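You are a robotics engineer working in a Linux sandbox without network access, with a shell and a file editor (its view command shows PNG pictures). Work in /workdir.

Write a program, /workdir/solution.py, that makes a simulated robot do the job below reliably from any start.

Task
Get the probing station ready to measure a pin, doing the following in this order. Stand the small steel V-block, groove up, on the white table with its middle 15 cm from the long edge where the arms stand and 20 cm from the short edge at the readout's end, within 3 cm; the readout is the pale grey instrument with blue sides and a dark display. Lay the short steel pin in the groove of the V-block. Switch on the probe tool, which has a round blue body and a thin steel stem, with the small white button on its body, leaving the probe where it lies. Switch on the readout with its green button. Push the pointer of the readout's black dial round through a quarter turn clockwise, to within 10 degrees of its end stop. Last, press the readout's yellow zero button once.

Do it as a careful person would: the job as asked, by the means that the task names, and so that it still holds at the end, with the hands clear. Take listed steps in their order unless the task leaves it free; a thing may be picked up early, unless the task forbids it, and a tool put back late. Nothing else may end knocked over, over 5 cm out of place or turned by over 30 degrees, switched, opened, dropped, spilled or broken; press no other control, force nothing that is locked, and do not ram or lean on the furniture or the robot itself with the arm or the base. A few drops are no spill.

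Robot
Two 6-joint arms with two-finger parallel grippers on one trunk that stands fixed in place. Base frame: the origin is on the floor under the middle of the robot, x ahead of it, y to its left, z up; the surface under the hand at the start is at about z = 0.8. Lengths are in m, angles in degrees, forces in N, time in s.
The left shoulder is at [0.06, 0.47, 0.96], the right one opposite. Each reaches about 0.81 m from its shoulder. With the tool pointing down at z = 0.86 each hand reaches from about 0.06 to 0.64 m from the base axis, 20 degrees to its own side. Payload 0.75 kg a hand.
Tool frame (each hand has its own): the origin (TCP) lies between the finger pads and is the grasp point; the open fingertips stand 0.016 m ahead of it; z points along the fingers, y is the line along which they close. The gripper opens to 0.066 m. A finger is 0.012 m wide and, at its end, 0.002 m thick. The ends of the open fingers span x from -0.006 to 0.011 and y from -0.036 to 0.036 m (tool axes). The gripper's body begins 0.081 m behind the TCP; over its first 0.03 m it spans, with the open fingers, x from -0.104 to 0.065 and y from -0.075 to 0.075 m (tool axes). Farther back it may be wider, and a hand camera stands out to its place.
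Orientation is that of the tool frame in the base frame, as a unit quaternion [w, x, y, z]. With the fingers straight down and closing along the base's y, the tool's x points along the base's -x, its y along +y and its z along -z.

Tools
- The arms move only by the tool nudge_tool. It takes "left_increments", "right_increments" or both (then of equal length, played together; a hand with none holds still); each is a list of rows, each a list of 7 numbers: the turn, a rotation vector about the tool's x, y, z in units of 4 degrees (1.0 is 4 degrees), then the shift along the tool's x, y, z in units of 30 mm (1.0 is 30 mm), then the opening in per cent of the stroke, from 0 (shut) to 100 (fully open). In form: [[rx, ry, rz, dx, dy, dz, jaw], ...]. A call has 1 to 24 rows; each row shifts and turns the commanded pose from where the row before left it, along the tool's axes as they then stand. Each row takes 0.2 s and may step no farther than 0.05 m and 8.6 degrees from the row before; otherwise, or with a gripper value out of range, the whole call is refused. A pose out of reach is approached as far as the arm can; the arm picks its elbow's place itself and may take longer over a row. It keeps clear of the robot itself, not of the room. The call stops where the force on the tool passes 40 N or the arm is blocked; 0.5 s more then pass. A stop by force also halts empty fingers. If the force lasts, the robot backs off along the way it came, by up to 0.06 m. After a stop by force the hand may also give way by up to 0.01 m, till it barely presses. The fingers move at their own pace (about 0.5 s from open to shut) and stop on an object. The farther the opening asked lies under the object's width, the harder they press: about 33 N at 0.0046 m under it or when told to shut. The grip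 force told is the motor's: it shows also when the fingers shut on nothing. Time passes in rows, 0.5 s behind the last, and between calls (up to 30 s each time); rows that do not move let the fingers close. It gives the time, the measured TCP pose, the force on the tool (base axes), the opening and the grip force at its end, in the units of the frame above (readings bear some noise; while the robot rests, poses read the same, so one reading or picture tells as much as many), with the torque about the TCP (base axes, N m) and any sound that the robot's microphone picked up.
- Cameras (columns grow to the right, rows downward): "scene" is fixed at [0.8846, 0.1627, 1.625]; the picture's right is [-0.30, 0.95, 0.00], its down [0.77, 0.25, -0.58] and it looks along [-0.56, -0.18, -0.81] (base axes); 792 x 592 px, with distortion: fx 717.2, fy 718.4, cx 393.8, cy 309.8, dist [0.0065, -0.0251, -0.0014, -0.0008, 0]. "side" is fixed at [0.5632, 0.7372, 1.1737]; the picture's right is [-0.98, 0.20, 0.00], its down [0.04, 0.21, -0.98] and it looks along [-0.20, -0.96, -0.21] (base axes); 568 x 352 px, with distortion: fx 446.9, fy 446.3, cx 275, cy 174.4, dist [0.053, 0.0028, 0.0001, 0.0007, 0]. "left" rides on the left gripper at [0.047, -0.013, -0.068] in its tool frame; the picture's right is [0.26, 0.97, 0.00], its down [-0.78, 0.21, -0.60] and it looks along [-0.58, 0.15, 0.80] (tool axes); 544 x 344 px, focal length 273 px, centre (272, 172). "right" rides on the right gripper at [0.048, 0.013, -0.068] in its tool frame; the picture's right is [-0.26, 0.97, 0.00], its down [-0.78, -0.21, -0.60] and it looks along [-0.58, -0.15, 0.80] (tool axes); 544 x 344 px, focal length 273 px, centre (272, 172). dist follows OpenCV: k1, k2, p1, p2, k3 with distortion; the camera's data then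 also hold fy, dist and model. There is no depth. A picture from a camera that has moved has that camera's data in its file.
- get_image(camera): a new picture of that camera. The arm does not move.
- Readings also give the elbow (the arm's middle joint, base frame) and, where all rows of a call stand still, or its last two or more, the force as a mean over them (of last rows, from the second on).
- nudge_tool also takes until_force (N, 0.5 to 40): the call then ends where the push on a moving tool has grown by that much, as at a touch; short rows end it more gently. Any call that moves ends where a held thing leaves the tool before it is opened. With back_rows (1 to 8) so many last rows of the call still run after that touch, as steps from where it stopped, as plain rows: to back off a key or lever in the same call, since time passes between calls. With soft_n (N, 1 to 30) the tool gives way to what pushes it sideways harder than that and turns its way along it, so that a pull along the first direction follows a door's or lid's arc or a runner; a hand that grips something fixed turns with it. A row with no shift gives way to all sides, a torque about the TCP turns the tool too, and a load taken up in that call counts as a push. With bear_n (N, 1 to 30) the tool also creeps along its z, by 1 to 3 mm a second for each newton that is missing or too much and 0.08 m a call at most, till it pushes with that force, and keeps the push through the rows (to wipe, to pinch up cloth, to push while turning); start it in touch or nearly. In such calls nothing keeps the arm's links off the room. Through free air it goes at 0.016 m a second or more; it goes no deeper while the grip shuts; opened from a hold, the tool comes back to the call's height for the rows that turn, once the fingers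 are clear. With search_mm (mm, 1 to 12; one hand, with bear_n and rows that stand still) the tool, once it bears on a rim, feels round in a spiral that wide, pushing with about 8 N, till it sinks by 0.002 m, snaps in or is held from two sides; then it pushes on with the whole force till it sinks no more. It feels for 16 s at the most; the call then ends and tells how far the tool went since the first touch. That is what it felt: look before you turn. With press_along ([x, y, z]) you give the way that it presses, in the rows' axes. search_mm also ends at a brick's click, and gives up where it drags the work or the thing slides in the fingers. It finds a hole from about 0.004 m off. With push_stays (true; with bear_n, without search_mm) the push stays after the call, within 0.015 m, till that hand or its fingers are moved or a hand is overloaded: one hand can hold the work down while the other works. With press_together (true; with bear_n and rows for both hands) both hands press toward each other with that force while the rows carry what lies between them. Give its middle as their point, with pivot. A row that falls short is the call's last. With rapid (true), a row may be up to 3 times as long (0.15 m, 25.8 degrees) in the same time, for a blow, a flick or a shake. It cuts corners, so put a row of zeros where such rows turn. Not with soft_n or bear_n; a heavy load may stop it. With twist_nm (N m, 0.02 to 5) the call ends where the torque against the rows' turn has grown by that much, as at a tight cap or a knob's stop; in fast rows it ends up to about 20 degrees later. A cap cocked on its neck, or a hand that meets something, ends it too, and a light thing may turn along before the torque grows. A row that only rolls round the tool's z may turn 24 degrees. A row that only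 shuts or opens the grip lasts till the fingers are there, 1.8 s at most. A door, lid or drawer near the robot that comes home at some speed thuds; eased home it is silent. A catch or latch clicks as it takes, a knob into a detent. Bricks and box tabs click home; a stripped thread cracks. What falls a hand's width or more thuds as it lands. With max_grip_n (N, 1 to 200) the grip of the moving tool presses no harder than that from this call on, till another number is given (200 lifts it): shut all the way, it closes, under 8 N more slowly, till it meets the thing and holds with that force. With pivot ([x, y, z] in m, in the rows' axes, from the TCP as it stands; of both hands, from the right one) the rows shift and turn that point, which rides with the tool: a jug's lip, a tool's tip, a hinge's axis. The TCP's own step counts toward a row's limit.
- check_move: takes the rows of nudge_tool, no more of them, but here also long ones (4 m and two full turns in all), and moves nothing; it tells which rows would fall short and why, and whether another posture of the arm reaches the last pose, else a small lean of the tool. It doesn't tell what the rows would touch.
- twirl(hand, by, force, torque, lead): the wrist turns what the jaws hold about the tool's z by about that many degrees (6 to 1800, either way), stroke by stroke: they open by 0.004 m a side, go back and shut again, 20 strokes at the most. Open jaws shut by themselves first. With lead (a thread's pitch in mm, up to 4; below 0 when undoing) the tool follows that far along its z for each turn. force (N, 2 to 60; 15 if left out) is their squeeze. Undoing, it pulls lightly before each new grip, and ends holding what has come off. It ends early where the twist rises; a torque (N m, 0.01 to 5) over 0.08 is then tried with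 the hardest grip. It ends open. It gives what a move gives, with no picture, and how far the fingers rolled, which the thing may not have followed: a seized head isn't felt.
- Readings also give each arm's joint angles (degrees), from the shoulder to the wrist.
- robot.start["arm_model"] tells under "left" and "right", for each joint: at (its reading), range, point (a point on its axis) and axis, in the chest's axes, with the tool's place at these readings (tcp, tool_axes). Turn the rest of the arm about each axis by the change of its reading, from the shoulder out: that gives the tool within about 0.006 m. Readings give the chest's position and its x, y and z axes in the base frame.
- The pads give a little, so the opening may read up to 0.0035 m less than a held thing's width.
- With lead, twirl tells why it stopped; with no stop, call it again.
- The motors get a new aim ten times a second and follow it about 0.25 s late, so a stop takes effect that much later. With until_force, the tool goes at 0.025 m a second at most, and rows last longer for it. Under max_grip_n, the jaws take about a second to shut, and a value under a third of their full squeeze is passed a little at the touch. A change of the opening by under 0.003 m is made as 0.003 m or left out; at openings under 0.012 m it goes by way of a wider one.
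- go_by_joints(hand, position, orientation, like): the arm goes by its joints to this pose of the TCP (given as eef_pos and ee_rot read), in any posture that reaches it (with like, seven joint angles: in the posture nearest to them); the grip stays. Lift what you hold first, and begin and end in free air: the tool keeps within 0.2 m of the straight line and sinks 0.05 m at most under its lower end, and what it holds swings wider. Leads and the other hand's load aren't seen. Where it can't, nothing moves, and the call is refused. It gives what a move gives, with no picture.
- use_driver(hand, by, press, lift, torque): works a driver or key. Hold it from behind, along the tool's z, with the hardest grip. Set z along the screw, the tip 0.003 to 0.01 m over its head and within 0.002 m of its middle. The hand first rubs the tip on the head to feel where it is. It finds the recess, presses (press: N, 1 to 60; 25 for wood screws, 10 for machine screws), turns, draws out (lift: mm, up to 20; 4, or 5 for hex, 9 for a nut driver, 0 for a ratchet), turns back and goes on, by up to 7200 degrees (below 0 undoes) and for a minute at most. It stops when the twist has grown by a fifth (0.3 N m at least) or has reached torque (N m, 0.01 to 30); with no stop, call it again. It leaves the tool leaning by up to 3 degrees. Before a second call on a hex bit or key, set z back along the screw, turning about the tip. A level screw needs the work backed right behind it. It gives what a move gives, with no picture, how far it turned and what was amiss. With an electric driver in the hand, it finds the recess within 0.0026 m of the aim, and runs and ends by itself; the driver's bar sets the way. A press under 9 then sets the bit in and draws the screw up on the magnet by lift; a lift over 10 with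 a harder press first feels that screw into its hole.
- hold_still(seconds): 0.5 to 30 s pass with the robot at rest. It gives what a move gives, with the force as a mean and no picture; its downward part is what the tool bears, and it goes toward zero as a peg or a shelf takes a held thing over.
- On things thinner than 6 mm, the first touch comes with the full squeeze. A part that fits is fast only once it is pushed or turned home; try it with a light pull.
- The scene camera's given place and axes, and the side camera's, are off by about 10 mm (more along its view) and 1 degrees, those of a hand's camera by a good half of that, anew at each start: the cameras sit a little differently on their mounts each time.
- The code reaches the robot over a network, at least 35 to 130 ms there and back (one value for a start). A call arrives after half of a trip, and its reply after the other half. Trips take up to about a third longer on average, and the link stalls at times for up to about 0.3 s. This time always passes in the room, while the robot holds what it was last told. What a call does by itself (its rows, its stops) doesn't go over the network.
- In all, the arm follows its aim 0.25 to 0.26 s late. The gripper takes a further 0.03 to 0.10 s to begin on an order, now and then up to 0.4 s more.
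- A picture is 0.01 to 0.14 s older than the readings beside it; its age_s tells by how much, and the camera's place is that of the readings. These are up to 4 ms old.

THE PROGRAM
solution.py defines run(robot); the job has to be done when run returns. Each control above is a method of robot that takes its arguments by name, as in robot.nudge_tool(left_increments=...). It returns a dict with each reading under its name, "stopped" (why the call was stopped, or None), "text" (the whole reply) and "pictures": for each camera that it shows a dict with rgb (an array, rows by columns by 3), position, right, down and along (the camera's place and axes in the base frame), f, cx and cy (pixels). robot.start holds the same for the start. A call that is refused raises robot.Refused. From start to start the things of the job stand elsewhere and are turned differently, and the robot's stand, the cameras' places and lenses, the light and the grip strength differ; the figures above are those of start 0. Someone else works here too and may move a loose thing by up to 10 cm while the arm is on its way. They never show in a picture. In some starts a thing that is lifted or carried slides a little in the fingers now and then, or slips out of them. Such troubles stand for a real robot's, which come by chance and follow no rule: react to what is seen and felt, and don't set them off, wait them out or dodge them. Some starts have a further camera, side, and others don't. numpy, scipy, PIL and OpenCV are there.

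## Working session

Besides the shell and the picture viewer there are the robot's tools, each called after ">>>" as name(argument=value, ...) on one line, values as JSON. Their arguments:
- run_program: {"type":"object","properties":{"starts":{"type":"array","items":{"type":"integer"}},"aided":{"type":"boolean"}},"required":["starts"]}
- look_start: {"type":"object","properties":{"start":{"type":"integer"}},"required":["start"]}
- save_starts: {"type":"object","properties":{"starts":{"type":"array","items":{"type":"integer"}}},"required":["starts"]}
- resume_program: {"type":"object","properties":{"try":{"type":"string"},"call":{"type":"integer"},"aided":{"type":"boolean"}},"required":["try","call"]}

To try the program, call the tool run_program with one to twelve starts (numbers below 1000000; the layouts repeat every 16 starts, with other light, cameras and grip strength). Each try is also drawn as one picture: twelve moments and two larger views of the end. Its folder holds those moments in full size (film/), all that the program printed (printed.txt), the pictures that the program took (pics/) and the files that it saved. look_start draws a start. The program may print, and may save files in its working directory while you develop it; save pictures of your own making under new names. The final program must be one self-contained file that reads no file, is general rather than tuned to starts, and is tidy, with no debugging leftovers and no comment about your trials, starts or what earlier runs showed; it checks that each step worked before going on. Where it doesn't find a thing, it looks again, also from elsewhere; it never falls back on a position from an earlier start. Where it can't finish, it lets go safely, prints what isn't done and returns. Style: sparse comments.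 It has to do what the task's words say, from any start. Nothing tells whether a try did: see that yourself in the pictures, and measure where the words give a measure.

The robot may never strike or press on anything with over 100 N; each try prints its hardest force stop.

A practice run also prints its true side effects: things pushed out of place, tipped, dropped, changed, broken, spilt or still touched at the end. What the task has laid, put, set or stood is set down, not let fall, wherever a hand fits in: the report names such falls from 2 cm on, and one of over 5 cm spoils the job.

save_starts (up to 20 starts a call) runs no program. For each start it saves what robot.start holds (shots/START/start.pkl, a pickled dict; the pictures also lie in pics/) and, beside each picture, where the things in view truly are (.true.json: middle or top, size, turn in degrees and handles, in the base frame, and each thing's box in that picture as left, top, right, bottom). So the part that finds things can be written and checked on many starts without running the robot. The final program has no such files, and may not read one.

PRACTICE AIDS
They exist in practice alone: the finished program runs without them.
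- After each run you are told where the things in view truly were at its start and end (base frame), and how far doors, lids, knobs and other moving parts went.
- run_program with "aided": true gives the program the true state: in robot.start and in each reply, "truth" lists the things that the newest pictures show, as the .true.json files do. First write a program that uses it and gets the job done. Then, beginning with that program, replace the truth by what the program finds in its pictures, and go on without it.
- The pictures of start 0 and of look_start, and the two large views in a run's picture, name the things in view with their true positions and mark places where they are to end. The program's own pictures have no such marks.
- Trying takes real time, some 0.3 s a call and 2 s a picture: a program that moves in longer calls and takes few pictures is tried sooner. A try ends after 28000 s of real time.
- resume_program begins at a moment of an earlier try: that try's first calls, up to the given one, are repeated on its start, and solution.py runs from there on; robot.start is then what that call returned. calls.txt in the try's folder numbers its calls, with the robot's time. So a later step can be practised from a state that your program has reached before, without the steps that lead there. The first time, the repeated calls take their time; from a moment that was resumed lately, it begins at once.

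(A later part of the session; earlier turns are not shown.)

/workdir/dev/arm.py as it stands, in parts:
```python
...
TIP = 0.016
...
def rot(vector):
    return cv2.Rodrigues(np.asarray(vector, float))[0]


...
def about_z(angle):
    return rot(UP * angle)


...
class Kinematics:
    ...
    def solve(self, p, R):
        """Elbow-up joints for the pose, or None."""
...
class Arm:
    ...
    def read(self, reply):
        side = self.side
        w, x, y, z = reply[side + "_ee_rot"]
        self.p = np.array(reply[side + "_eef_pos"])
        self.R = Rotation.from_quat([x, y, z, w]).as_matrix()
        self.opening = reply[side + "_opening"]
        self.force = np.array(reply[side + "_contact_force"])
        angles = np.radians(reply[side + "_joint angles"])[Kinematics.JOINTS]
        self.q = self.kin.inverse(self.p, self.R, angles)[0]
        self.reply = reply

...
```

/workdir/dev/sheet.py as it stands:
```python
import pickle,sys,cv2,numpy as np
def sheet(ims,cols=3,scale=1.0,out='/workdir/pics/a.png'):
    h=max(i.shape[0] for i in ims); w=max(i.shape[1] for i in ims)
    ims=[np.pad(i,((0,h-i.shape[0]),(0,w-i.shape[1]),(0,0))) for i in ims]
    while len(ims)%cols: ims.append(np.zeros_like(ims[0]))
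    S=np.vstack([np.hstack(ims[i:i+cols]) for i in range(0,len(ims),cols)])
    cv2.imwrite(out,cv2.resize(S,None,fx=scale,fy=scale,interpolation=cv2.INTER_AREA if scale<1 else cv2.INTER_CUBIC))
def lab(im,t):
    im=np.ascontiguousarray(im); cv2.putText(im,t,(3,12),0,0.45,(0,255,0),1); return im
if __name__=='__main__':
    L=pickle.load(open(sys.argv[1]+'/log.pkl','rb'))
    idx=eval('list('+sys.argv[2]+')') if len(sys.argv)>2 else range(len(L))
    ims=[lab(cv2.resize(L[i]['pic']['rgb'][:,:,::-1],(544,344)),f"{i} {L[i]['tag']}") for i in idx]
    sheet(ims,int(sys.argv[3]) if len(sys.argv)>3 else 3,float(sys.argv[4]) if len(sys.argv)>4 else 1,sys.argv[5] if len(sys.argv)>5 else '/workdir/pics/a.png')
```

View /workdir/pics/a.png

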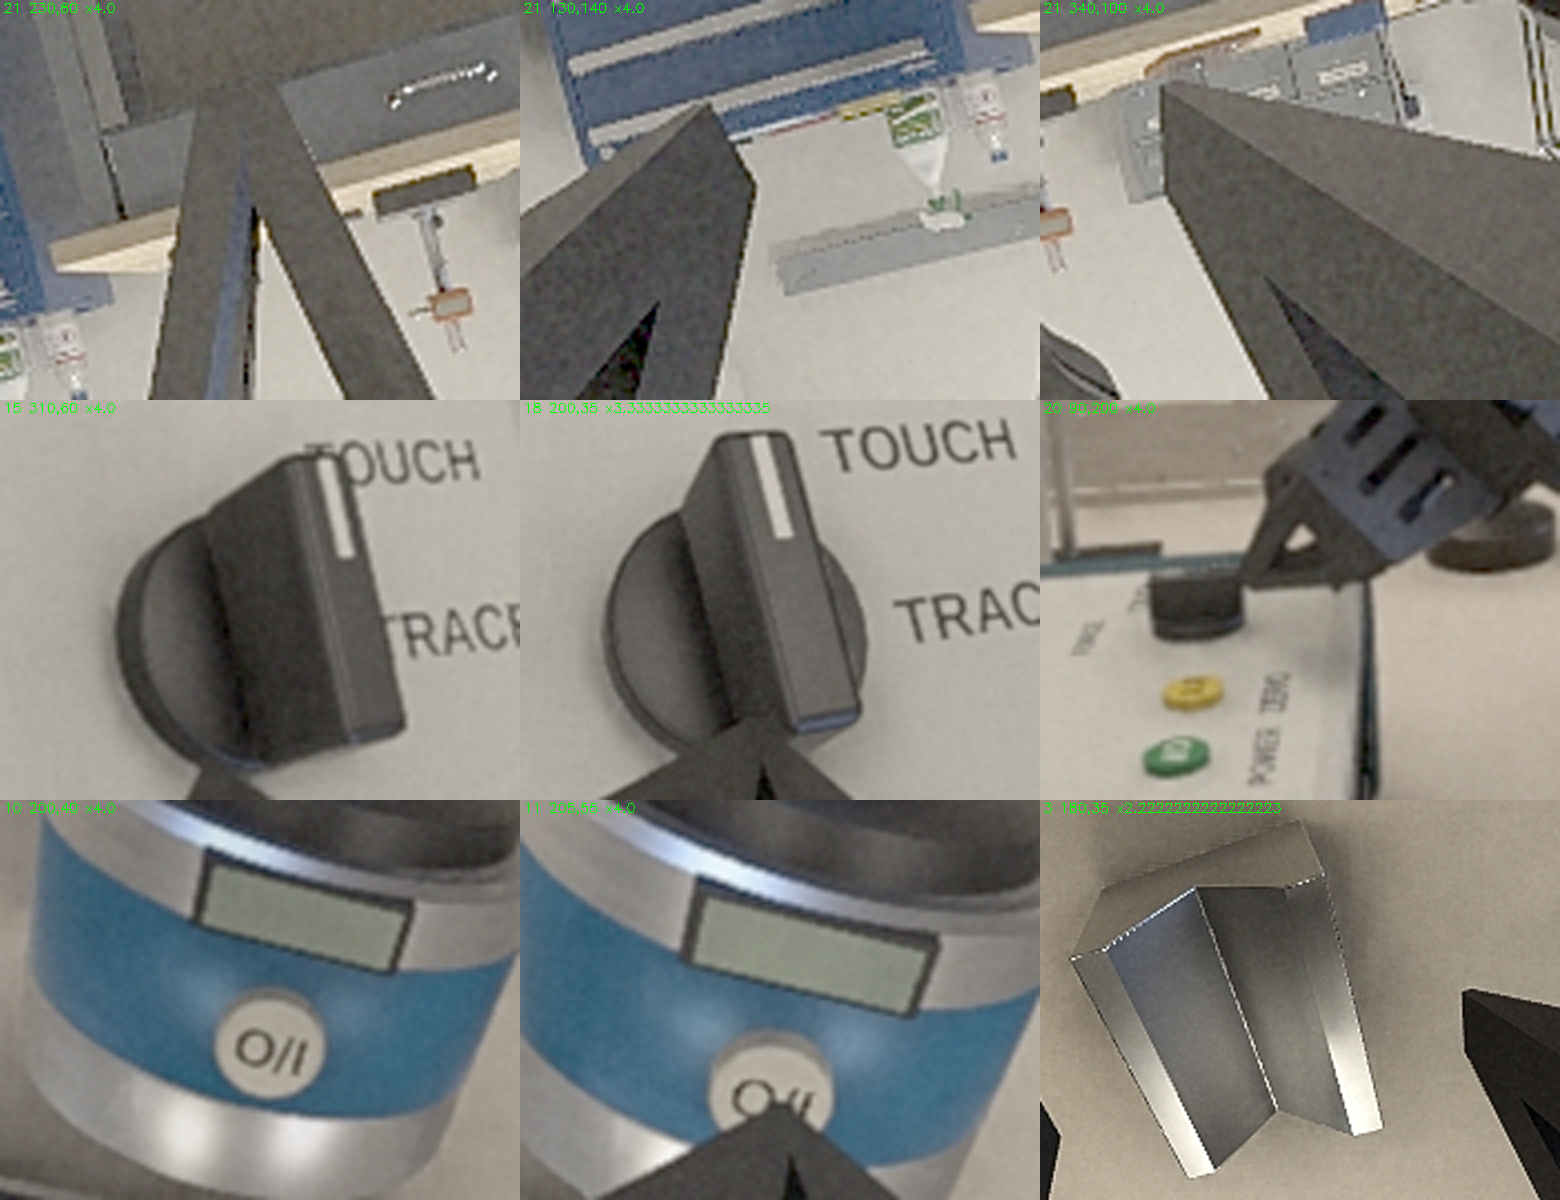

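```bash
cd /workdir; python3 - <<'E'
import pickle,cv2,numpy as np,sys
sys.path.insert(0,'dev'); from sheet import *
ims=[]
for s in range(16):
    st=pickle.load(open(f'shots/{s}/start.pkl','rb'))
    for c in ('left','right'):
        im=st['pictures'][c]['rgb'][80:230,130:420,::-1]
        ims.append(lab((255*(im/255.)**0.6).astype(np.uint8),f'{s}{c[0]}'))
sheet(ims,6,0.92)
E
```

```text
(no output)
```

View /workdir/pics/a.png

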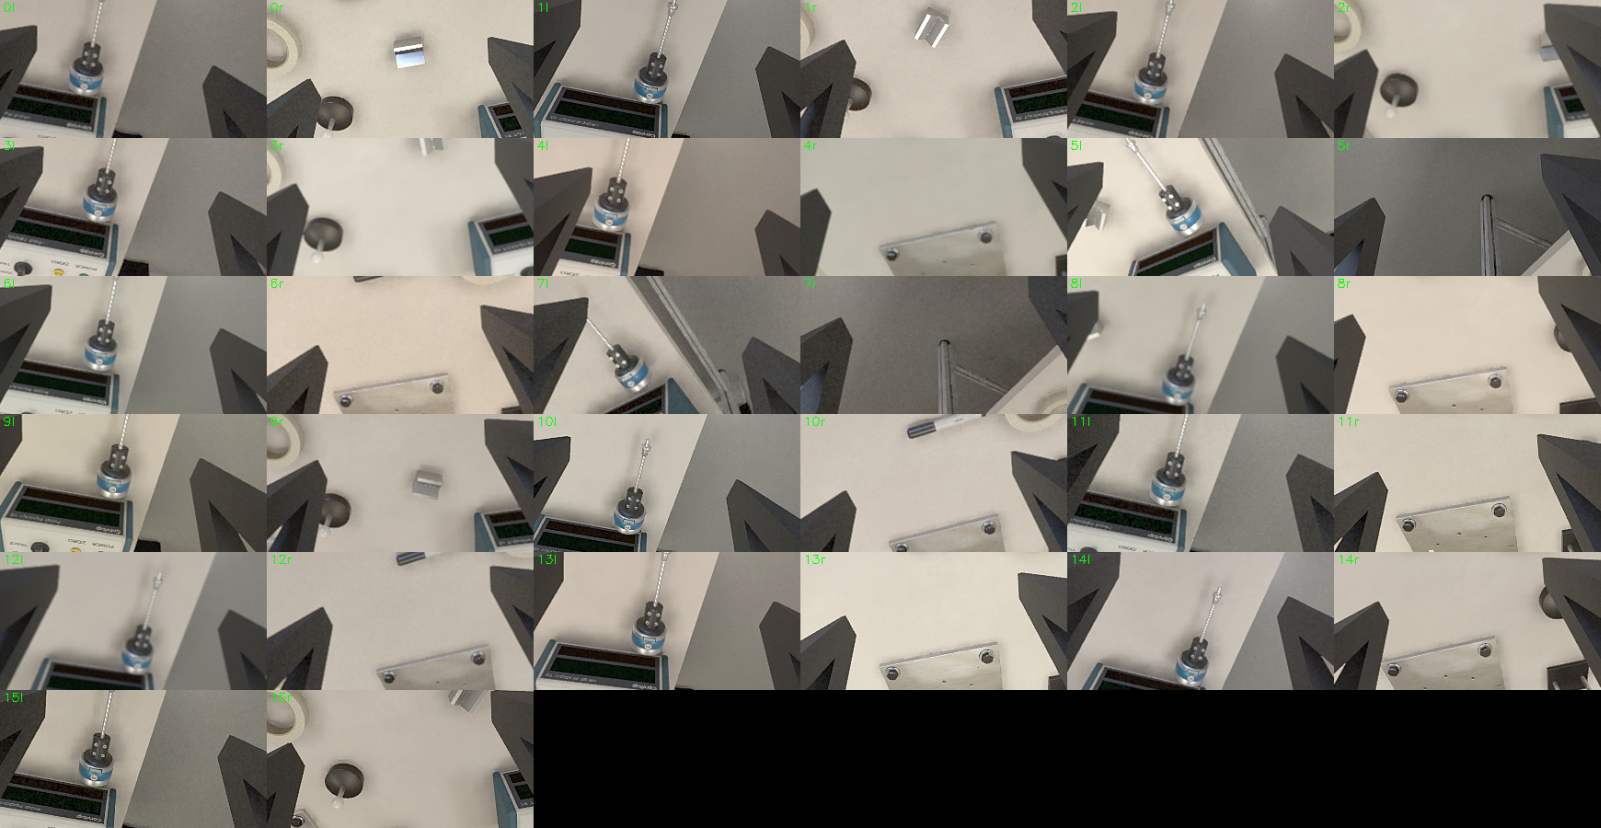

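```bash
cd /workdir; cat > dev/cam.py <<'E'


class View:
    """A picture with its camera."""

    def __init__(self, picture):
        self.rgb = picture["rgb"].astype(np.float32)
        axes = np.array([picture["right"], picture["down"], picture["along"]]).T
        self.R = Rotation.from_matrix(axes).as_matrix()
        self.p = np.array(picture["position"], float)
        self.f = np.array([picture["f"], picture.get("fy", picture["f"])])
        self.c = np.array([picture["cx"], picture["cy"]])
        self.dist = np.array(picture["dist"], float) if "dist" in picture else None
        self.size = np.array(self.rgb.shape[1::-1])
        self.clear = np.ones(self.rgb.shape[:2], np.float32)
        self.pivot = None

    def project(self, points):
        local = (points - self.p) @ self.R
        xy = local[..., :2] / np.maximum(local[..., 2:], 1e-3)
        if self.dist is not None:
            k1, k2, p1, p2, k3 = self.dist
            x, y = xy[..., 0], xy[..., 1]
            r2 = np.minimum(x * x + y * y, 1.0)
            xy = xy * (1 + r2 * (k1 + r2 * (k2 + r2 * k3)))[..., None] + np.stack(
                [2 * p1 * x * y + p2 * (r2 + 2 * x * x), p1 * (r2 + 2 * y * y) + 2 * p2 * x * y], -1)
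        return xy * self.f + self.c

    def hit(self, pixels, z):
        """Where the pixels' rays meet the level z."""
        xy = (np.asarray(pixels, float) - self.c) / self.f
        if self.dist is not None:
            xy = cv2.undistortPoints(xy.reshape(-1, 1, 2), np.eye(3), self.dist).reshape(xy.shape)
        rays = np.concatenate([xy, np.ones_like(xy[..., :1])], -1) @ self.R.T
        return self.p + rays * (z - self.p[2]) / np.minimum(rays[..., 2:], -1e-3)

    def scale(self, point):
        """Pixels to the metre at the point."""
        return self.f[0] / max((point - self.p) @ self.R[:, 2], 0.02)


def sample(image, pixels):
    flat = np.clip(pixels.reshape(-1, 2), -9, 9999).astype(np.float32)
    count = len(flat)
    flat = np.pad(flat, ((0, -count % 512), (0, 0))).reshape(-1, 512, 2)
    values = cv2.remap(image, flat, None, cv2.INTER_LINEAR, borderValue=0)
    return values.reshape((-1,) + image.shape[2:])[:count].reshape(pixels.shape[:-1] + image.shape[2:])


def segment(a, b, count, margin=0.1):
    """Edge samples: pairs of a point and one a little farther along."""
    a, b = np.array(a, float), np.array(b, float)
    points = a + np.linspace(margin, 1 - margin, count)[:, None] * (b - a)
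    return np.stack([points, points + 0.01 * (b - a)], 1)


def circle(centre, radius, count, u=(1, 0, 0), v=(0, 1, 0), span=(0, 2 * np.pi)):
    angles = np.linspace(*span, count, endpoint=False)[:, None, None] + np.array([0, 0.02])[:, None]
    return np.array(centre) + radius * (np.cos(angles) * u + np.sin(angles) * v)


def edge_pixels(view, edges):
    """Places in the picture, and normals there."""
    pixels = view.project(edges)
    along = pixels[..., 1, :] - pixels[..., 0, :]
    along /= np.linalg.norm(along, axis=-1, keepdims=True) + 1e-12
    return pixels[..., 0, :], np.stack([-along[..., 1], along[..., 0]], -1)


def fit_edges(view, model, x, spread, ranges, prior=None, contrast=None):
    """Fits model(x)'s edges to the picture's; gives x and the share of edges that were met.

    `contrast` gives for each edge the colour weights of the step expected along its normal.
    """
    x = np.array(x, float)
    prior, spread = x.copy() if prior is None else prior, np.array(spread, float)
    smooth = cv2.GaussianBlur(view.rgb, (0, 0), 0.8)
    for extent in ranges:
        at, normal = edge_pixels(view, model(x))
        offsets = np.arange(-extent - 1.5, extent + 1.6, 0.5)
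        along = np.stack([normal[:, 1], -normal[:, 0]], -1)
        lines = at[:, None] + offsets[:, None] * normal[:, None]
        profile = sum(sample(smooth, lines + k * along[:, None]) for k in (-1.5, 0, 1.5)) / 3
        step = (profile[:, 4:] - profile[:, :-4]) / 2
        if contrast is None:
            strength = np.sqrt((step ** 2).mean(-1))
        else:
            strength = np.maximum((step * contrast[:, None]).sum(-1), 0)
        strength *= sample(view.clear, lines[:, 2:-2]) > 0.99
        left, mid, right = strength[:, :-2], strength[:, 1:-1], strength[:, 2:]
        offsets = offsets[3:-3]
        peaks = (mid >= left) & (mid > right) & (left > 0) & (right > 0)
        best = np.argmax(np.sqrt(mid) * peaks * np.exp(-(offsets / extent) ** 2), 1)
        rows = np.arange(len(at))
        a, b, c = left[rows, best], mid[rows, best], right[rows, best]
        found = offsets[best] + 0.25 * (a - c) / np.minimum(a - 2 * b + c, -1e-6)
        trust = peaks[rows, best] * np.clip(b / 3.0 - 0.25, 0, 1)
        found = np.where(trust > 0, found, 0.0)
        J = np.stack([((view.project(model(x + d)[:, 0]) - at) * normal).sum(1) * 1e3
                      for d in np.diag(spread) * 1e-3], 1)
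        move = np.zeros(len(x))
        for _ in range(6):
            miss = found - J @ move
            weight = 0.5 * trust / (1 + (miss / max(0.7, 0.25 * extent)) ** 2) ** 2
            move = np.linalg.solve(J.T @ (J * weight[:, None]) + np.eye(len(x)),
                                   J.T @ (weight * found) + (prior - x) / spread)
        x += move * spread
    seen = sample(view.clear, at) > 0.99
    met = trust * (np.abs(found - J @ move) < 1.0)
    fit_edges.last = (at, normal, found, trust, J, move)
    return x, met[seen].sum() / max(seen.sum(), 0.5 * len(at))
E
cat > dev/lib.py <<'E'
import sys,pickle,json,os
sys.path.insert(0,'/workdir/dev')
for f in ('arm','cam','see'):
    if os.path.exists(f'/workdir/dev/{f}.py'): exec(compile(open(f'/workdir/dev/{f}.py').read(),f,'exec'))
from sheet import sheet,lab
np.set_printoptions(precision=4, suppress=True, linewidth=200)
def qmat(q): return Rotation.from_quat([q[1],q[2],q[3],q[0]]).as_matrix()
def start(s): return pickle.load(open(f'/workdir/shots/{s}/start.pkl','rb'))
def truth(s):
    T={}
    for c in start(s)['pictures']:
        for t in json.load(open(f'/workdir/shots/{s}/pics/000_{c}.true.json'))['things']: T[t['name']]=t
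    return T
def draw(view,edges,box=None,s=3,g=0.7,col=(0,0,255),size=None):
    px=view.project(edges[:,0])
    if box is None:
        c=(px.min(0)+px.max(0))/2; r=max((px.max(0)-px.min(0)).max()/2*1.25,12)
        box=(c[0]-r,c[1]-r,2*r,2*r)
    if size: s=size/box[2]
    M=np.array([[s,0,-box[0]*s],[0,s,-box[1]*s]],float)
    im=cv2.warpAffine((255*(view.rgb[:,:,::-1]/255)**g).astype(np.uint8),M,(int(round(box[2]*s)),int(round(box[3]*s))),flags=cv2.INTER_CUBIC)
    for p in px: cv2.circle(im,tuple(int(v) for v in np.clip((p-box[:2])*s*8,-1e5,1e5)),8,col,-1,cv2.LINE_AA,3)
    return im
E
cat > dev/t_finger.py <<'E'
exec(open('/workdir/dev/lib.py').read())
from scipy.optimize import least_squares
def toolview(pic,p,R):
    v=View(pic); v.p=R.T@(v.p-p); v.R=R.T@v.R; return v
L=pickle.load(open('runs/004_start0/log.pkl','rb'))
e=L[21]; v=toolview(e['pic'],e['p'],e['R']); print(v.p,v.R.T)
e2=L[17]; v2=toolview(e2['pic'],e2['p'],e2['R']); print(v2.p,v2.R.T)
def bp(v,uv,y):
    r=v.R@np.r_[(np.array(uv)-v.c)/v.f,1]; return v.p+r*(y-v.p[1])/r[1]
for uv in [(178,165.8),(189,186.3),(179,240),(162,343),(130,220)]: print(bp(v,uv,-0.033))
for uv in [(370.8,121.5),(371.3,148),(398,200),(469,343),(470,186)]: print(bp(v,uv,0.033))
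E
python3 dev/t_finger.py
```

```text
[ 0.0469  0.0125 -0.0683] [[-0.2553  0.9669 -0.0003]
 [-0.7761 -0.2051 -0.5964]
 [-0.5767 -0.152   0.8027]]
[ 0.0479 -0.0126 -0.0674] [[ 0.2572  0.9663  0.0016]
 [-0.7753  0.2074 -0.5966]
 [-0.5768  0.1522  0.8026]]
[ 0.0023 -0.033   0.009 ]
[-0.0068 -0.033   0.0085]
[-0.0114 -0.033  -0.0124]
[-0.0182 -0.033  -0.0392]
[ 0.0087 -0.033  -0.0224]
[0.0011 0.033  0.0113]
[-0.0099  0.033   0.0125]
[-0.0114  0.033  -0.0125]
[-0.0145  0.033  -0.0472]
[ 0.0163  0.033  -0.0389]
```

```bash
cd /workdir; cat > dev/t_finger.py <<'E'
exec(open('/workdir/dev/lib.py').read())
def toolview(pic,p,R):
    v=View(pic); v.p=R.T@(v.p-p); v.R=R.T@v.R; return v
def shape(s,op=0.066):
    xa,xb,t,cx,cy,dx=s
    A,B,A2,C,D=[xa,0,TIP],[xb,0,TIP],[xa,t,TIP],[cx,cy,-0.02],[dx,0,-0.02]
    e=np.concatenate([segment(C,A2,14,0.06),segment(A,B,8,0.2),segment(B,D,14,0.06)])+[0,op/2,0]
    return np.concatenate([e,e[:,::-1]*[1,-1,1]])
def placed(v,e,x): return (e-v.p-x[:3])@rot(x[3:])+v.p
V=[]
for s in range(16):
    st=start(s)
    for c in ('left','right'):
        V.append(toolview(st['pictures'][c],np.array(st[c+'_eef_pos']),qmat(st[c+'_ee_rot'])))
print(np.mean([v.p for v in V[::2]],0),np.mean([v.p for v in V[1::2]],0),np.std([v.p for v in V[::2]],0))
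print(np.mean([v.R.T for v in V[::2]],0),np.mean([v.R.T for v in V[1::2]],0))
S=np.array([0.006,-0.004,0.002,0.012,0.012,-0.009])
sp=np.r_[[0.005]*3,[0.01]*3]
con=-np.ones((72,3))/3
X=[]
for v in V:
    g=cv2.GaussianBlur(np.log(v.rgb.mean(2)+15),(0,0),2.5); G=np.dstack([cv2.Sobel(g,-1,1,0),cv2.Sobel(g,-1,0,1)])/8
    grid=np.stack(np.meshgrid(*[np.arange(-0.014,0.0141,0.001)]*2,np.arange(-0.014,0.0141,0.002)),-1).reshape(-1,3)@v.R.T
    at,n=edge_pixels(v,shape(S)[None]-grid[:,None,None])
    sc=np.tanh((sample(G,at)*n).sum(-1)/0.08).mean(1)
    X.append(np.r_[grid[np.argmin(sc)],0,0,0]); 
    if len(X)==1: print(sc.min(),sc.max())
X=np.array(X)
for it in range(6):
    H=np.zeros((6,6));b=np.zeros(6);Q=[]
    for i,v in enumerate(V):
        X[i],q=fit_edges(v,lambda x:placed(v,shape(S),x),X[i],sp,[8,4,2] if it<3 else [3,2],prior=np.zeros(6),contrast=con); Q.append(q)
        at,n,found,trust,J,move=fit_edges.last
        miss=found-J@move; w=0.5*trust/(1+(miss/(3 if it<2 else 1))**2)**2
        at=v.project(placed(v,shape(S),X[i])[:,0])
        Js=np.stack([((v.project(placed(v,shape(S+d),X[i])[:,0])-at)*n).sum(1)*1e5 for d in np.eye(6)*1e-5],1)
        A=J.T@(J*w[:,None])+np.eye(6); B=J.T@(Js*w[:,None]); ga=J.T@(w*miss)-X[i]/sp
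        H+=Js.T@(Js*w[:,None])-B.T@np.linalg.solve(A,B); b+=Js.T@(w*miss)-B.T@np.linalg.solve(A,ga)
    H+=np.eye(6)/0.01**2
    S=S+np.linalg.solve(H,b); print(S*1000,np.sqrt(np.diag(np.linalg.inv(H)))*1000,np.mean(Q),np.min(Q))
print((X*[1000,1000,1000,57,57,57]).round(1)[:8]); print((X*[1000,1000,1000,57,57,57]).mean(0),(X*[1000,1000,1000,57,57,57]).std(0), np.abs(X*1000).max(0))
sheet([draw(v,placed(v,shape(S),x),(60,70,420,230),1.25) for v,x in list(zip(V,X))[:9]])
E
python3 dev/t_finger.py
```

```text
[ 0.0476 -0.0126 -0.0678] [ 0.0475  0.0126 -0.0686] [0.0006 0.0003 0.0003]
[[ 0.256   0.9667  0.0001]
 [-0.7754  0.2054 -0.5971]
 [-0.5772  0.1528  0.8022]] [[-0.2557  0.9668  0.0001]
 [-0.7753 -0.205  -0.5974]
 [-0.5775 -0.1529  0.8019]]
-0.15231934437580655 0.742610872823485
[  2.6739  -7.4993   1.2153   8.3959  11.3069 -12.6238] [1.0636 0.9572 0.7987 1.032  0.7231 0.947 ] 0.10901678691911343 0.018128205228734897
[  0.8034  -9.9649   0.0054   5.5891  11.0805 -15.23  ] [1.0835 1.0021 0.8427 1.1749 0.9501 0.994 ] 0.08947334767788405 0.013888888888888888
[ -2.0522 -12.9232  -0.2811   2.9038  10.6153 -17.8371] [1.2657 1.0257 1.1413 1.3889 1.2963 1.0867] 0.09494732871053763 0.035388999515109584
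[ -4.4755 -15.6972  -1.2181  -0.2684  10.6749 -20.8219] [1.3949 1.0603 1.3483 1.6067 1.4766 1.0786] 0.0868319734517071 0.010945755758403258
[ -7.1094 -18.6837  -1.7148  -3.2525  10.6456 -23.4868] [1.3816 1.0782 1.294  1.4935 1.3388 1.0927] 0.09382777274183837 0.027777777777777776
[ -9.3199 -21.253   -2.3584  -6.2615  10.8525 -26.1548] [1.3541 1.0398 1.2942 1.3772 1.1414 1.0579] 0.10601653942240424 0.03597637900599727
[[  0.8 -10.5  -0.6   0.2   0.    0.2]
 [  0.9   4.5   0.1  -0.1   0.   -0.1]
 [  6.1   0.9   3.   -0.    0.1  -0. ]
 [  4.2   8.5   0.4  -0.1   0.1  -0.1]
 [  0.  -11.1  -1.    0.2  -0.    0.2]
 [  9.6   1.9   0.7  -0.1   0.1   0. ]
 [  0.3   2.2   0.4  -0.    0.   -0. ]
 [  1.2  -2.   -1.8   0.1  -0.    0. ]]
[ 2.5525  1.1745  0.9019 -0.0155  0.0437 -0.0272] [3.3507 6.1002 1.8982 0.1088 0.0733 0.0904] [ 9.7579 12.7316  6.0513  3.6627  3.8992  3.556 ]
```

View /workdir/pics/a.png

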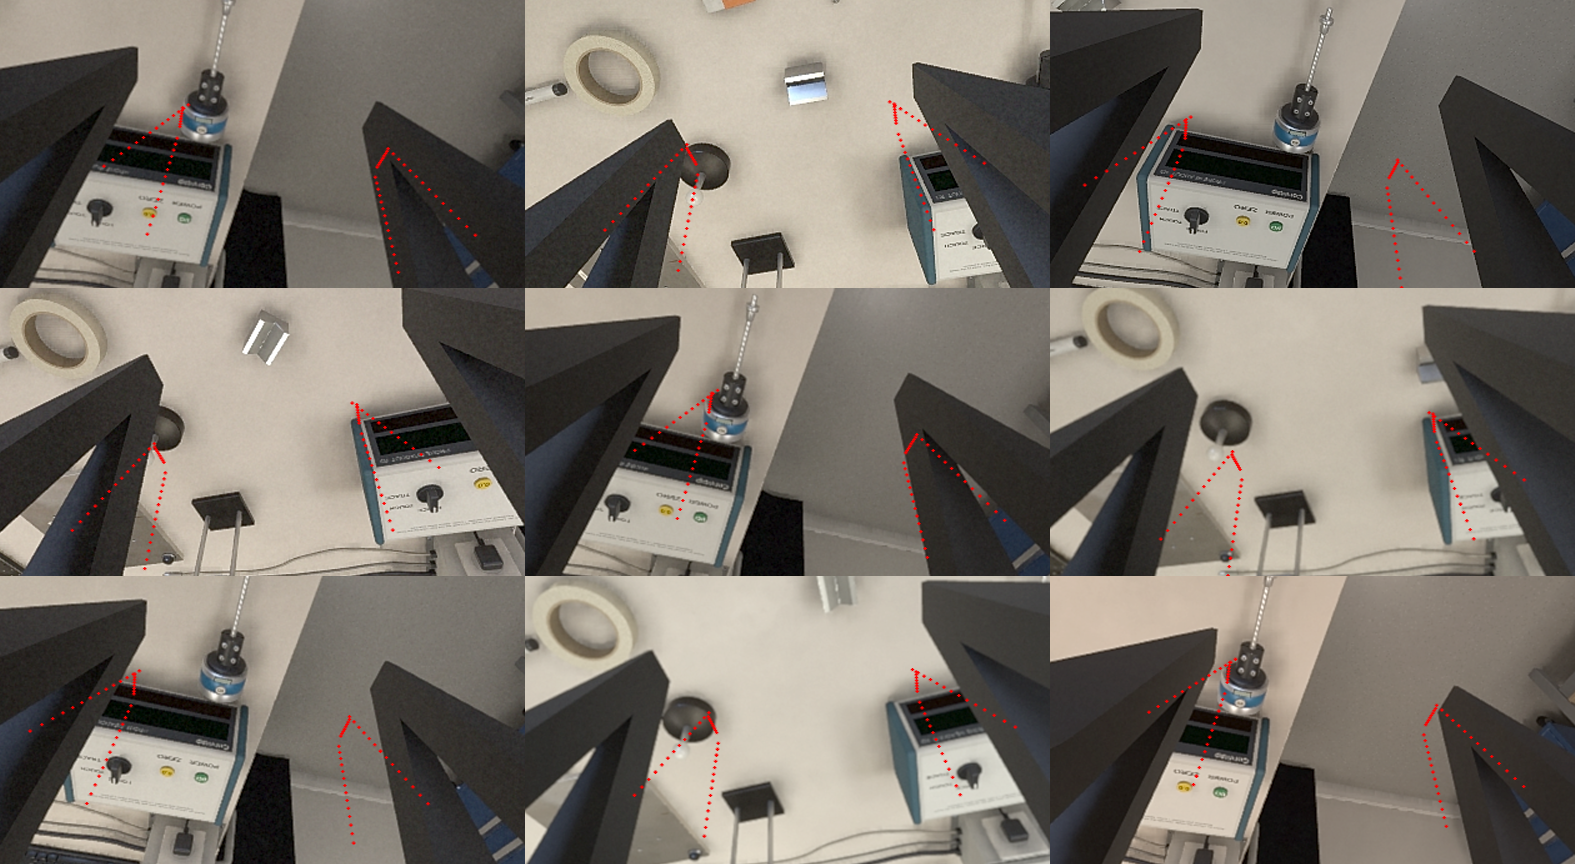

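```bash
cd /workdir; sed -i 's/con=-np.ones/con=np.ones/; s/np.argmin(sc)/np.argmax(sc)/' dev/t_finger.py; python3 dev/t_finger.py | tail -16
```

```text
-0.15231934437580655 0.742610872823485
[10.308  -0.3121  0.4748 18.2866 10.5502 -5.6294] [0.919  0.8864 0.582  1.0129 1.2507 0.8838] 0.48927736105282366 0.375
[12.395   1.0521 -1.5946 20.5392 10.9712 -3.7993] [0.9398 0.8937 0.9606 0.9331 0.9289 0.8961] 0.423518102961006 0.17760666800133976
[13.0033  1.5671 -2.1505 21.1954 10.5979 -3.2487] [0.9428 0.9086 0.9705 0.939  0.981  0.9069] 0.5043666258831969 0.13711833953857422
[12.7434  1.3487 -2.1057 20.9909 10.5281 -3.4773] [0.9264 0.8971 0.951  0.9271 0.9839 0.8941] 0.49917915796884044 0.08928284821686922
[12.5532  1.1987 -2.0585 20.7717 10.6858 -3.6577] [0.9235 0.8949 0.9015 0.9198 0.9105 0.8927] 0.5183018765607734 0.05974006652832031
[12.4693  1.1699 -1.9027 20.6807 10.805  -3.7228] [0.9214 0.8939 0.8832 0.9163 0.8886 0.8917] 0.5335455199036702 0.061744636959499784
[[  6.5   1.9   1.4  -0.1   0.1   0.2]
 [  1.7   0.8   7.1   0.1   0.   -0.2]
 [ -8.7  -2.8   0.7   0.1  -0.    0.2]
 [ -3.5  -4.7   1.7  -0.1  -0.4   0.4]
 [  3.8   0.2  -4.3   0.3  -0.1  -0.1]
 [ -0.5   2.   -0.   -0.5  -0.2   0.3]
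 [  2.    0.8  -0.9   0.4  -0.2  -0.4]
 [-11.7  -1.6   7.7   0.1  -0.1  -0.2]]
[ 0.0406  0.1571 -0.1116  0.0365 -0.0167 -0.0483] [5.4195 2.9036 4.8115 0.3021 0.1499 0.3256] [11.6906  7.8121 11.1597 14.0537  6.9447 17.1776]
```

View /workdir/pics/a.png

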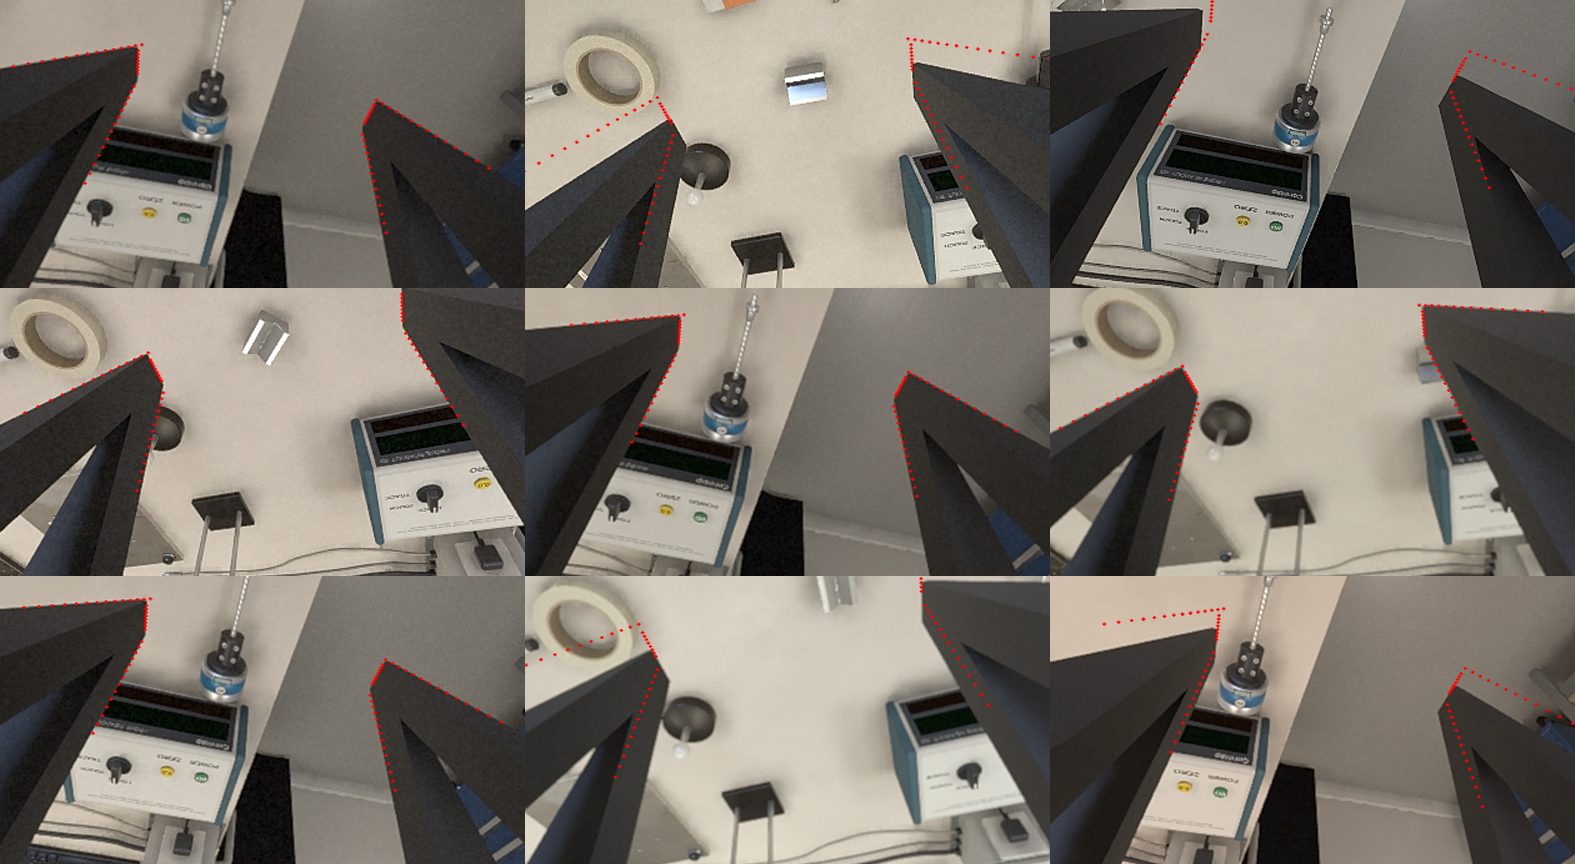

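```bash
cd /workdir; cat > dev/t_finger.py <<'E'
exec(open('/workdir/dev/lib.py').read())
def toolview(pic,p,R):
    v=View(pic); v.p=R.T@(v.p-p); v.R=R.T@v.R; return v
def shape(s,op=0.066):
    xa,xb,z,cx,cy,dx,dy,zb=s
    A,B,A2,C,D=[xa,0,z],[xb,0,zb],[xa,0.0015,z],[cx,cy,-0.02],[dx,dy,-0.02]
    e=np.concatenate([segment(C,A2,14,0.06),segment(A,B,8,0.2),segment(B,D,14,0.06)])+[0,op/2,0]
    return np.concatenate([e,e[:,::-1]*[1,-1,1]])
def placed(v,e,x): return (e-v.p-x[:3])@rot(x[3:])+v.p
V=[]
for s in range(16):
    st=start(s)
    for c in ('left','right'):
        V.append(toolview(st['pictures'][c],np.array(st[c+'_eef_pos']),qmat(st[c+'_ee_rot'])))
S=np.array([0.009,-0.002,0.016,0.016,0.012,-0.008,0,0.016])
sp=np.r_[[0.004]*3,[0.01]*3]
con=np.ones((72,3))/3
X=np.zeros((len(V),6))
for it in range(8):
    N=len(S);H=np.zeros((N,N));b=np.zeros(N);Q=[]
    for i,v in enumerate(V):
        if it<5:
            g=cv2.GaussianBlur(np.log(v.rgb.mean(2)+15),(0,0),2.5); G=np.dstack([cv2.Sobel(g,-1,1,0),cv2.Sobel(g,-1,0,1)])/8
            grid=np.stack(np.meshgrid(*[np.arange(-0.014,0.0141,0.001)]*2,np.arange(-0.014,0.0141,0.002)),-1).reshape(-1,3)@v.R.T
            at,n=edge_pixels(v,shape(S)[None]-grid[:,None,None])
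            sc=np.tanh((sample(G,at)*n).sum(-1)/0.08).mean(1)
            X[i]=np.r_[grid[np.argmax(sc)],0,0,0]
        X[i],q=fit_edges(v,lambda x:placed(v,shape(S),x),X[i],sp,[8,4,2] if it<3 else [3,2],prior=np.zeros(6),contrast=con); Q.append(q)
        at,n,found,trust,J,move=fit_edges.last
        miss=found-J@move; w=0.5*trust/(1+(miss/(3 if it<2 else 1))**2)**2
        at=v.project(placed(v,shape(S),X[i])[:,0])
        Js=np.stack([((v.project(placed(v,shape(S+d),X[i])[:,0])-at)*n).sum(1)*1e5 for d in np.eye(N)*1e-5],1)
        A=J.T@(J*w[:,None])+np.eye(6); B=J.T@(Js*w[:,None]); ga=J.T@(w*miss)-X[i]/sp
        H+=Js.T@(Js*w[:,None])-B.T@np.linalg.solve(A,B); b+=Js.T@(w*miss)-B.T@np.linalg.solve(A,ga)
    H+=np.eye(N)/0.01**2
    S=S+np.linalg.solve(H,b); print(S*1000,np.sqrt(np.diag(np.linalg.inv(H)))*1000,np.mean(Q),np.min(Q))
print((X*[1000,1000,1000,57,57,57]).round(1)[:8]); print((X*[1000,1000,1000,57,57,57]).mean(0),(X*[1000,1000,1000,57,57,57]).std(0), np.abs(X*1000).max(0))
sheet([draw(v,placed(v,shape(S),x),(60,70,420,230),1.25) for v,x in list(zip(V,X))[:6]])
E
python3 dev/t_finger.py
```

```text
[ 10.0539   0.029   15.8703  17.3667  15.7598 -11.0865   2.5821  15.979 ] [0.7174 0.7189 0.7227 0.7692 0.7941 0.808  0.2111 0.7256] 0.6306687251745182 0.5
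[ 10.0254   0.0529  15.8802  17.3403  16.6238 -12.2251   3.1839  15.9563] [0.7177 0.7192 0.7228 0.7525 0.748  0.8105 0.1978 0.7251] 0.9556658954588414 0.8773395573651348
[ 10.0247   0.057   15.8924  17.3324  16.6802 -12.2993   3.2192  15.9603] [0.7179 0.7195 0.7233 0.7539 0.773  0.8192 0.203  0.7256] 0.9561971250810628 0.861506888895859
[ 10.0793   0.11    15.7902  17.381   16.6025 -12.2141   3.2143  15.8457] [0.7185 0.7203 0.7279 0.7546 0.7789 0.8237 0.2059 0.7301] 0.9288589291964416 0.6559275418152044
[ 10.07     0.0968  15.8476  17.3881  16.6122 -12.2512   3.2244  15.903 ] [0.7185 0.7202 0.7269 0.7542 0.7716 0.8222 0.2038 0.7293] 0.9380539205400018 0.6558773856104155
[ 10.0593   0.0836  15.8552  17.3864  16.5958 -12.2541   3.2182  15.9152] [0.7185 0.7202 0.727  0.754  0.7726 0.8227 0.2046 0.7293] 0.9371269930145896 0.6555469168557061
[ 10.0588   0.083   15.855   17.3856  16.5956 -12.2579   3.2197  15.9172] [0.7185 0.7202 0.7269 0.754  0.7724 0.8226 0.2044 0.7293] 0.9371953828137135 0.6556684102541135
[ 10.0586   0.0824  15.8556  17.385   16.5963 -12.2588   3.2198  15.9161] [0.7185 0.7202 0.727  0.754  0.7725 0.8227 0.2046 0.7293] 0.9371775755351612 0.6556249032785862
[[ 5.5  1.8  1.5 -0.3 -0.   0.5]
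 [ 6.6  0.6  5.7 -0.   0.5  0. ]
 [-4.5 -1.3  3.   0.3 -0.3 -0.1]
 [-5.7 -4.1  1.5  0.2 -0.1  0.3]
 [ 2.3 -0.5 -4.3 -0.1 -0.1  0. ]
 [-2.4  2.8 -0.   0.  -0.   0.2]
 [ 0.4  0.6 -1.1  0.1 -0.  -0.1]
 [-5.7  0.3  3.2 -0.3 -0.2  0.4]]
[-0.0025  0.243  -0.0006 -0.061   0.0007  0.055 ] [5.1889 2.7906 4.8644 0.2546 0.2227 0.3404] [ 9.6507  7.9512 11.5709 10.1148  9.3587 15.8745]
```

View /workdir/pics/a.png

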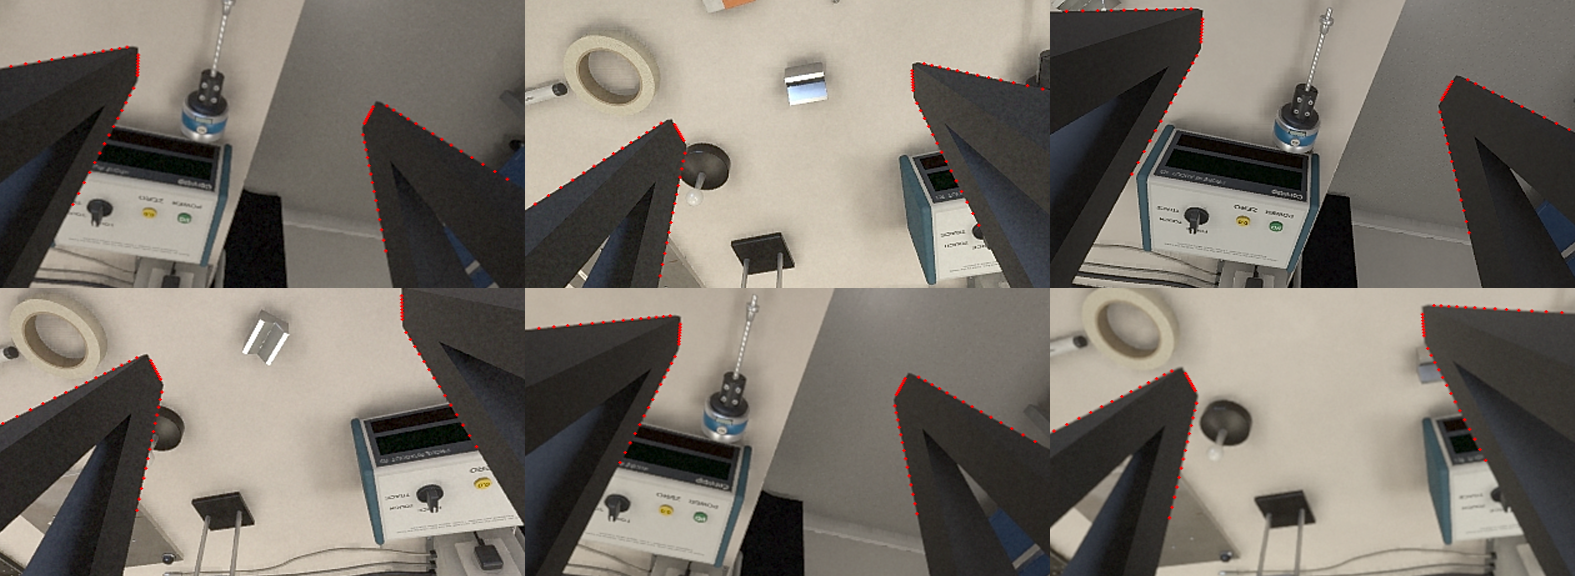

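```bash
cd /workdir; cat > dev/t_models.py <<'E'
exec(open('/workdir/dev/lib.py').read())
L=pickle.load(open('runs/004_start0/log.pkl','rb'))
def finger_edges(op):
    e=np.concatenate([segment([0.0174,0.0166,-0.02],[0.010,0.0015,TIP],14,0.06),segment([0.010,0,TIP],[0,0,TIP],8,0.2),segment([0,0,TIP],[-0.0123,0.0032,-0.02],14,0.06)])+[0,op/2,0]
    return np.concatenate([e,e[:,::-1]*[1,-1,1]])
def nominal(side):
    s=1 if side=='left' else -1
    return np.array([0.0475,-0.0126*s,-0.068]),Rotation.from_matrix(np.array([[0.256*s,0.9667,0],[-0.7753,0.2052*s,-0.5972],[-0.5773,0.1528*s,0.802]]).T).as_matrix()
def calib(e):
    v=View(e['pic']); v.p,v.R=nominal(e['cam'])
    E=finger_edges(e['opening'])
    g=cv2.GaussianBlur(np.log(v.rgb.mean(2)+15),(0,0),2.5); G=np.dstack([cv2.Sobel(g,-1,1,0),cv2.Sobel(g,-1,0,1)])/8
    grid=np.stack(np.meshgrid(*[np.arange(-0.014,0.0141,0.001)]*2,np.arange(-0.014,0.0141,0.002)),-1).reshape(-1,3)@v.R.T
    at,n=edge_pixels(v,E[None]-grid[:,None,None])
    x=np.r_[grid[np.argmax(np.tanh((sample(G,at)*n).sum(-1)/0.08).mean(1))],0,0,0]
    x,q=fit_edges(v,lambda x:(E-v.p-x[:3])@rot(x[3:])+v.p,x,np.r_[[0.005]*3,[0.01]*3],[6,3,2],prior=np.zeros(6),contrast=np.ones((72,3))/3)
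    print('calib',e['cam'],x*[1000,1000,1000,57,57,57],q)
    return v.p+x[:3],rot(x[3:])@v.R
for i in (0,2,7): MR=calib(L[i])
for i in (9,12,16): ML=calib(L[i])
def hv(e):
    v=View(e['pic']); p0,R0=nominal(e['cam']); p1,R1=ML if e['cam']=='left' else MR
    Rt=v.R@R0.T; v.pivot=v.p-Rt@p0; v.p=v.pivot+Rt@p1; v.R=Rt@R1; return v
def place(v,E,x,z):
    P=E@about_z(x[2]).T+[x[0],x[1],z+x[3]]
    return (P-v.pivot)@rot([x[4],x[5],0]).T+v.pivot
SP=[0.02,0.02,0.2,0.003,0.06,0.06]
def block(flat,apex,eye):
    prof=[(-.02,0),(-.02,.032),(-.02+flat,.032),(0,apex),(.02-flat,.032),(.02,.032),(.02,0)]
    E=[]
    def facing(i):
        (a,b),(c,d)=prof[i%7],prof[(i+1)%7]
        return (b-d)*(eye[1]-a)+(c-a)*(eye[2]-b)>0
    for i,(y,z) in enumerate(prof):
        if facing(i) or facing(i-1): E.append(segment([-.025,y,z],[.025,y,z],10))
        y2,z2=prof[(i+1)%7]
        for s in (-1,1):
            if facing(i) or s*eye[0]>0.025: E.append(segment([s*.025,y,z],[s*.025,y2,z2],max(2,int(np.hypot(y2-y,z2-z)/0.004)),0.15))
    return np.concatenate(E)
ims=[]
def search(v,E,x,z,r=0.03):
    g=cv2.GaussianBlur(np.log(v.rgb.mean(2)+15),(0,0),1.5); G=np.dstack([cv2.Sobel(g,-1,1,0),cv2.Sobel(g,-1,0,1)])/8
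    best=(-1,None)
    for dy in np.radians([-6,-3,0,3,6]):
        grid=np.stack(np.meshgrid(*[np.arange(-r,r,0.001)]*2,[0]),-1).reshape(-1,3)
        at,n=edge_pixels(v,place(v,E,np.r_[x[:2],x[2]+dy,0,0,0],z)[None]+grid[:,None,None])
        sc=np.tanh(np.abs((sample(G,at)*n).sum(-1))/0.03).mean(1); k=np.argmax(sc)
        if sc[k]>best[0]: best=(sc[k],np.r_[x[:2]+grid[k,:2],x[2]+dy,0,0,0])
    return best[1]
if __name__=='__main__':
  for i in range(6):
    v=hv(L[i]); x=np.array([0.428,-0.11,np.radians(85),0,0,0])
    eye=about_z(x[2]).T@(v.p-[x[0],x[1],0.8])
    x=search(v,block(0.004,0.016,eye),x,0.8)
    x,q=fit_edges(v,lambda x:place(v,block(x[6],x[7],eye),x,0.8),np.r_[x,0.004,0.016],SP+[0.002,0.002],[5,4,3,2,2])
    print(i,x*[1000,1000,57.3,1000,57.3,57.3,1000,1000],q)
    ims.append(draw(v,place(v,block(x[6],x[7],eye),x,0.8),size=300))
  sheet(ims,6,0.9)
E
python3 dev/t_models.py
```

```text
calib right [ 6.5718  0.798   5.2829  0.0106  0.4718 -0.0139] 0.8894359314883198
calib right [6.5521 0.8655 5.3112 0.0352 0.4715 0.012 ] 1.0
calib right [6.5542 0.8596 5.3156 0.0336 0.4735 0.0084] 1.0
calib left [ 4.836   1.1433  0.5552 -0.088   0.1343 -0.0119] 0.5
calib left [ 5.0701  1.7084  1.781  -0.2654 -0.0563  0.4325] 0.8929401062153003
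calib left [ 5.0415  1.7565  1.8093 -0.2722 -0.0213  0.4616] 1.0
0 [ 433.4225 -121.2796   86.0338    0.0867    2.7985    1.4917    3.317    15.7597] 0.5531119566697341
1 [ 430.4598 -110.8233   87.8018   -1.3649   -1.9094   -0.4722    5.9808   16.8565] 0.8774298887986404
2 [ 429.4089 -110.4816   87.9425   -1.9678   -2.0494   -0.606     5.9062   16.8956] 0.9194377752450796
3 [ 429.6171 -110.3779   87.8792   -0.9972   -2.1279    0.1653    4.815    17.2098] 0.7806574014516977
4 [ 428.5143 -109.4993   88.2371   -2.3301   -1.2825   -0.5112    5.6676   17.6582] 0.821921128493089
5 [ 427.9464 -110.4988   88.4668   -2.4951   -0.8824   -1.7663    5.8202   17.0617] 0.7982990702644723
```

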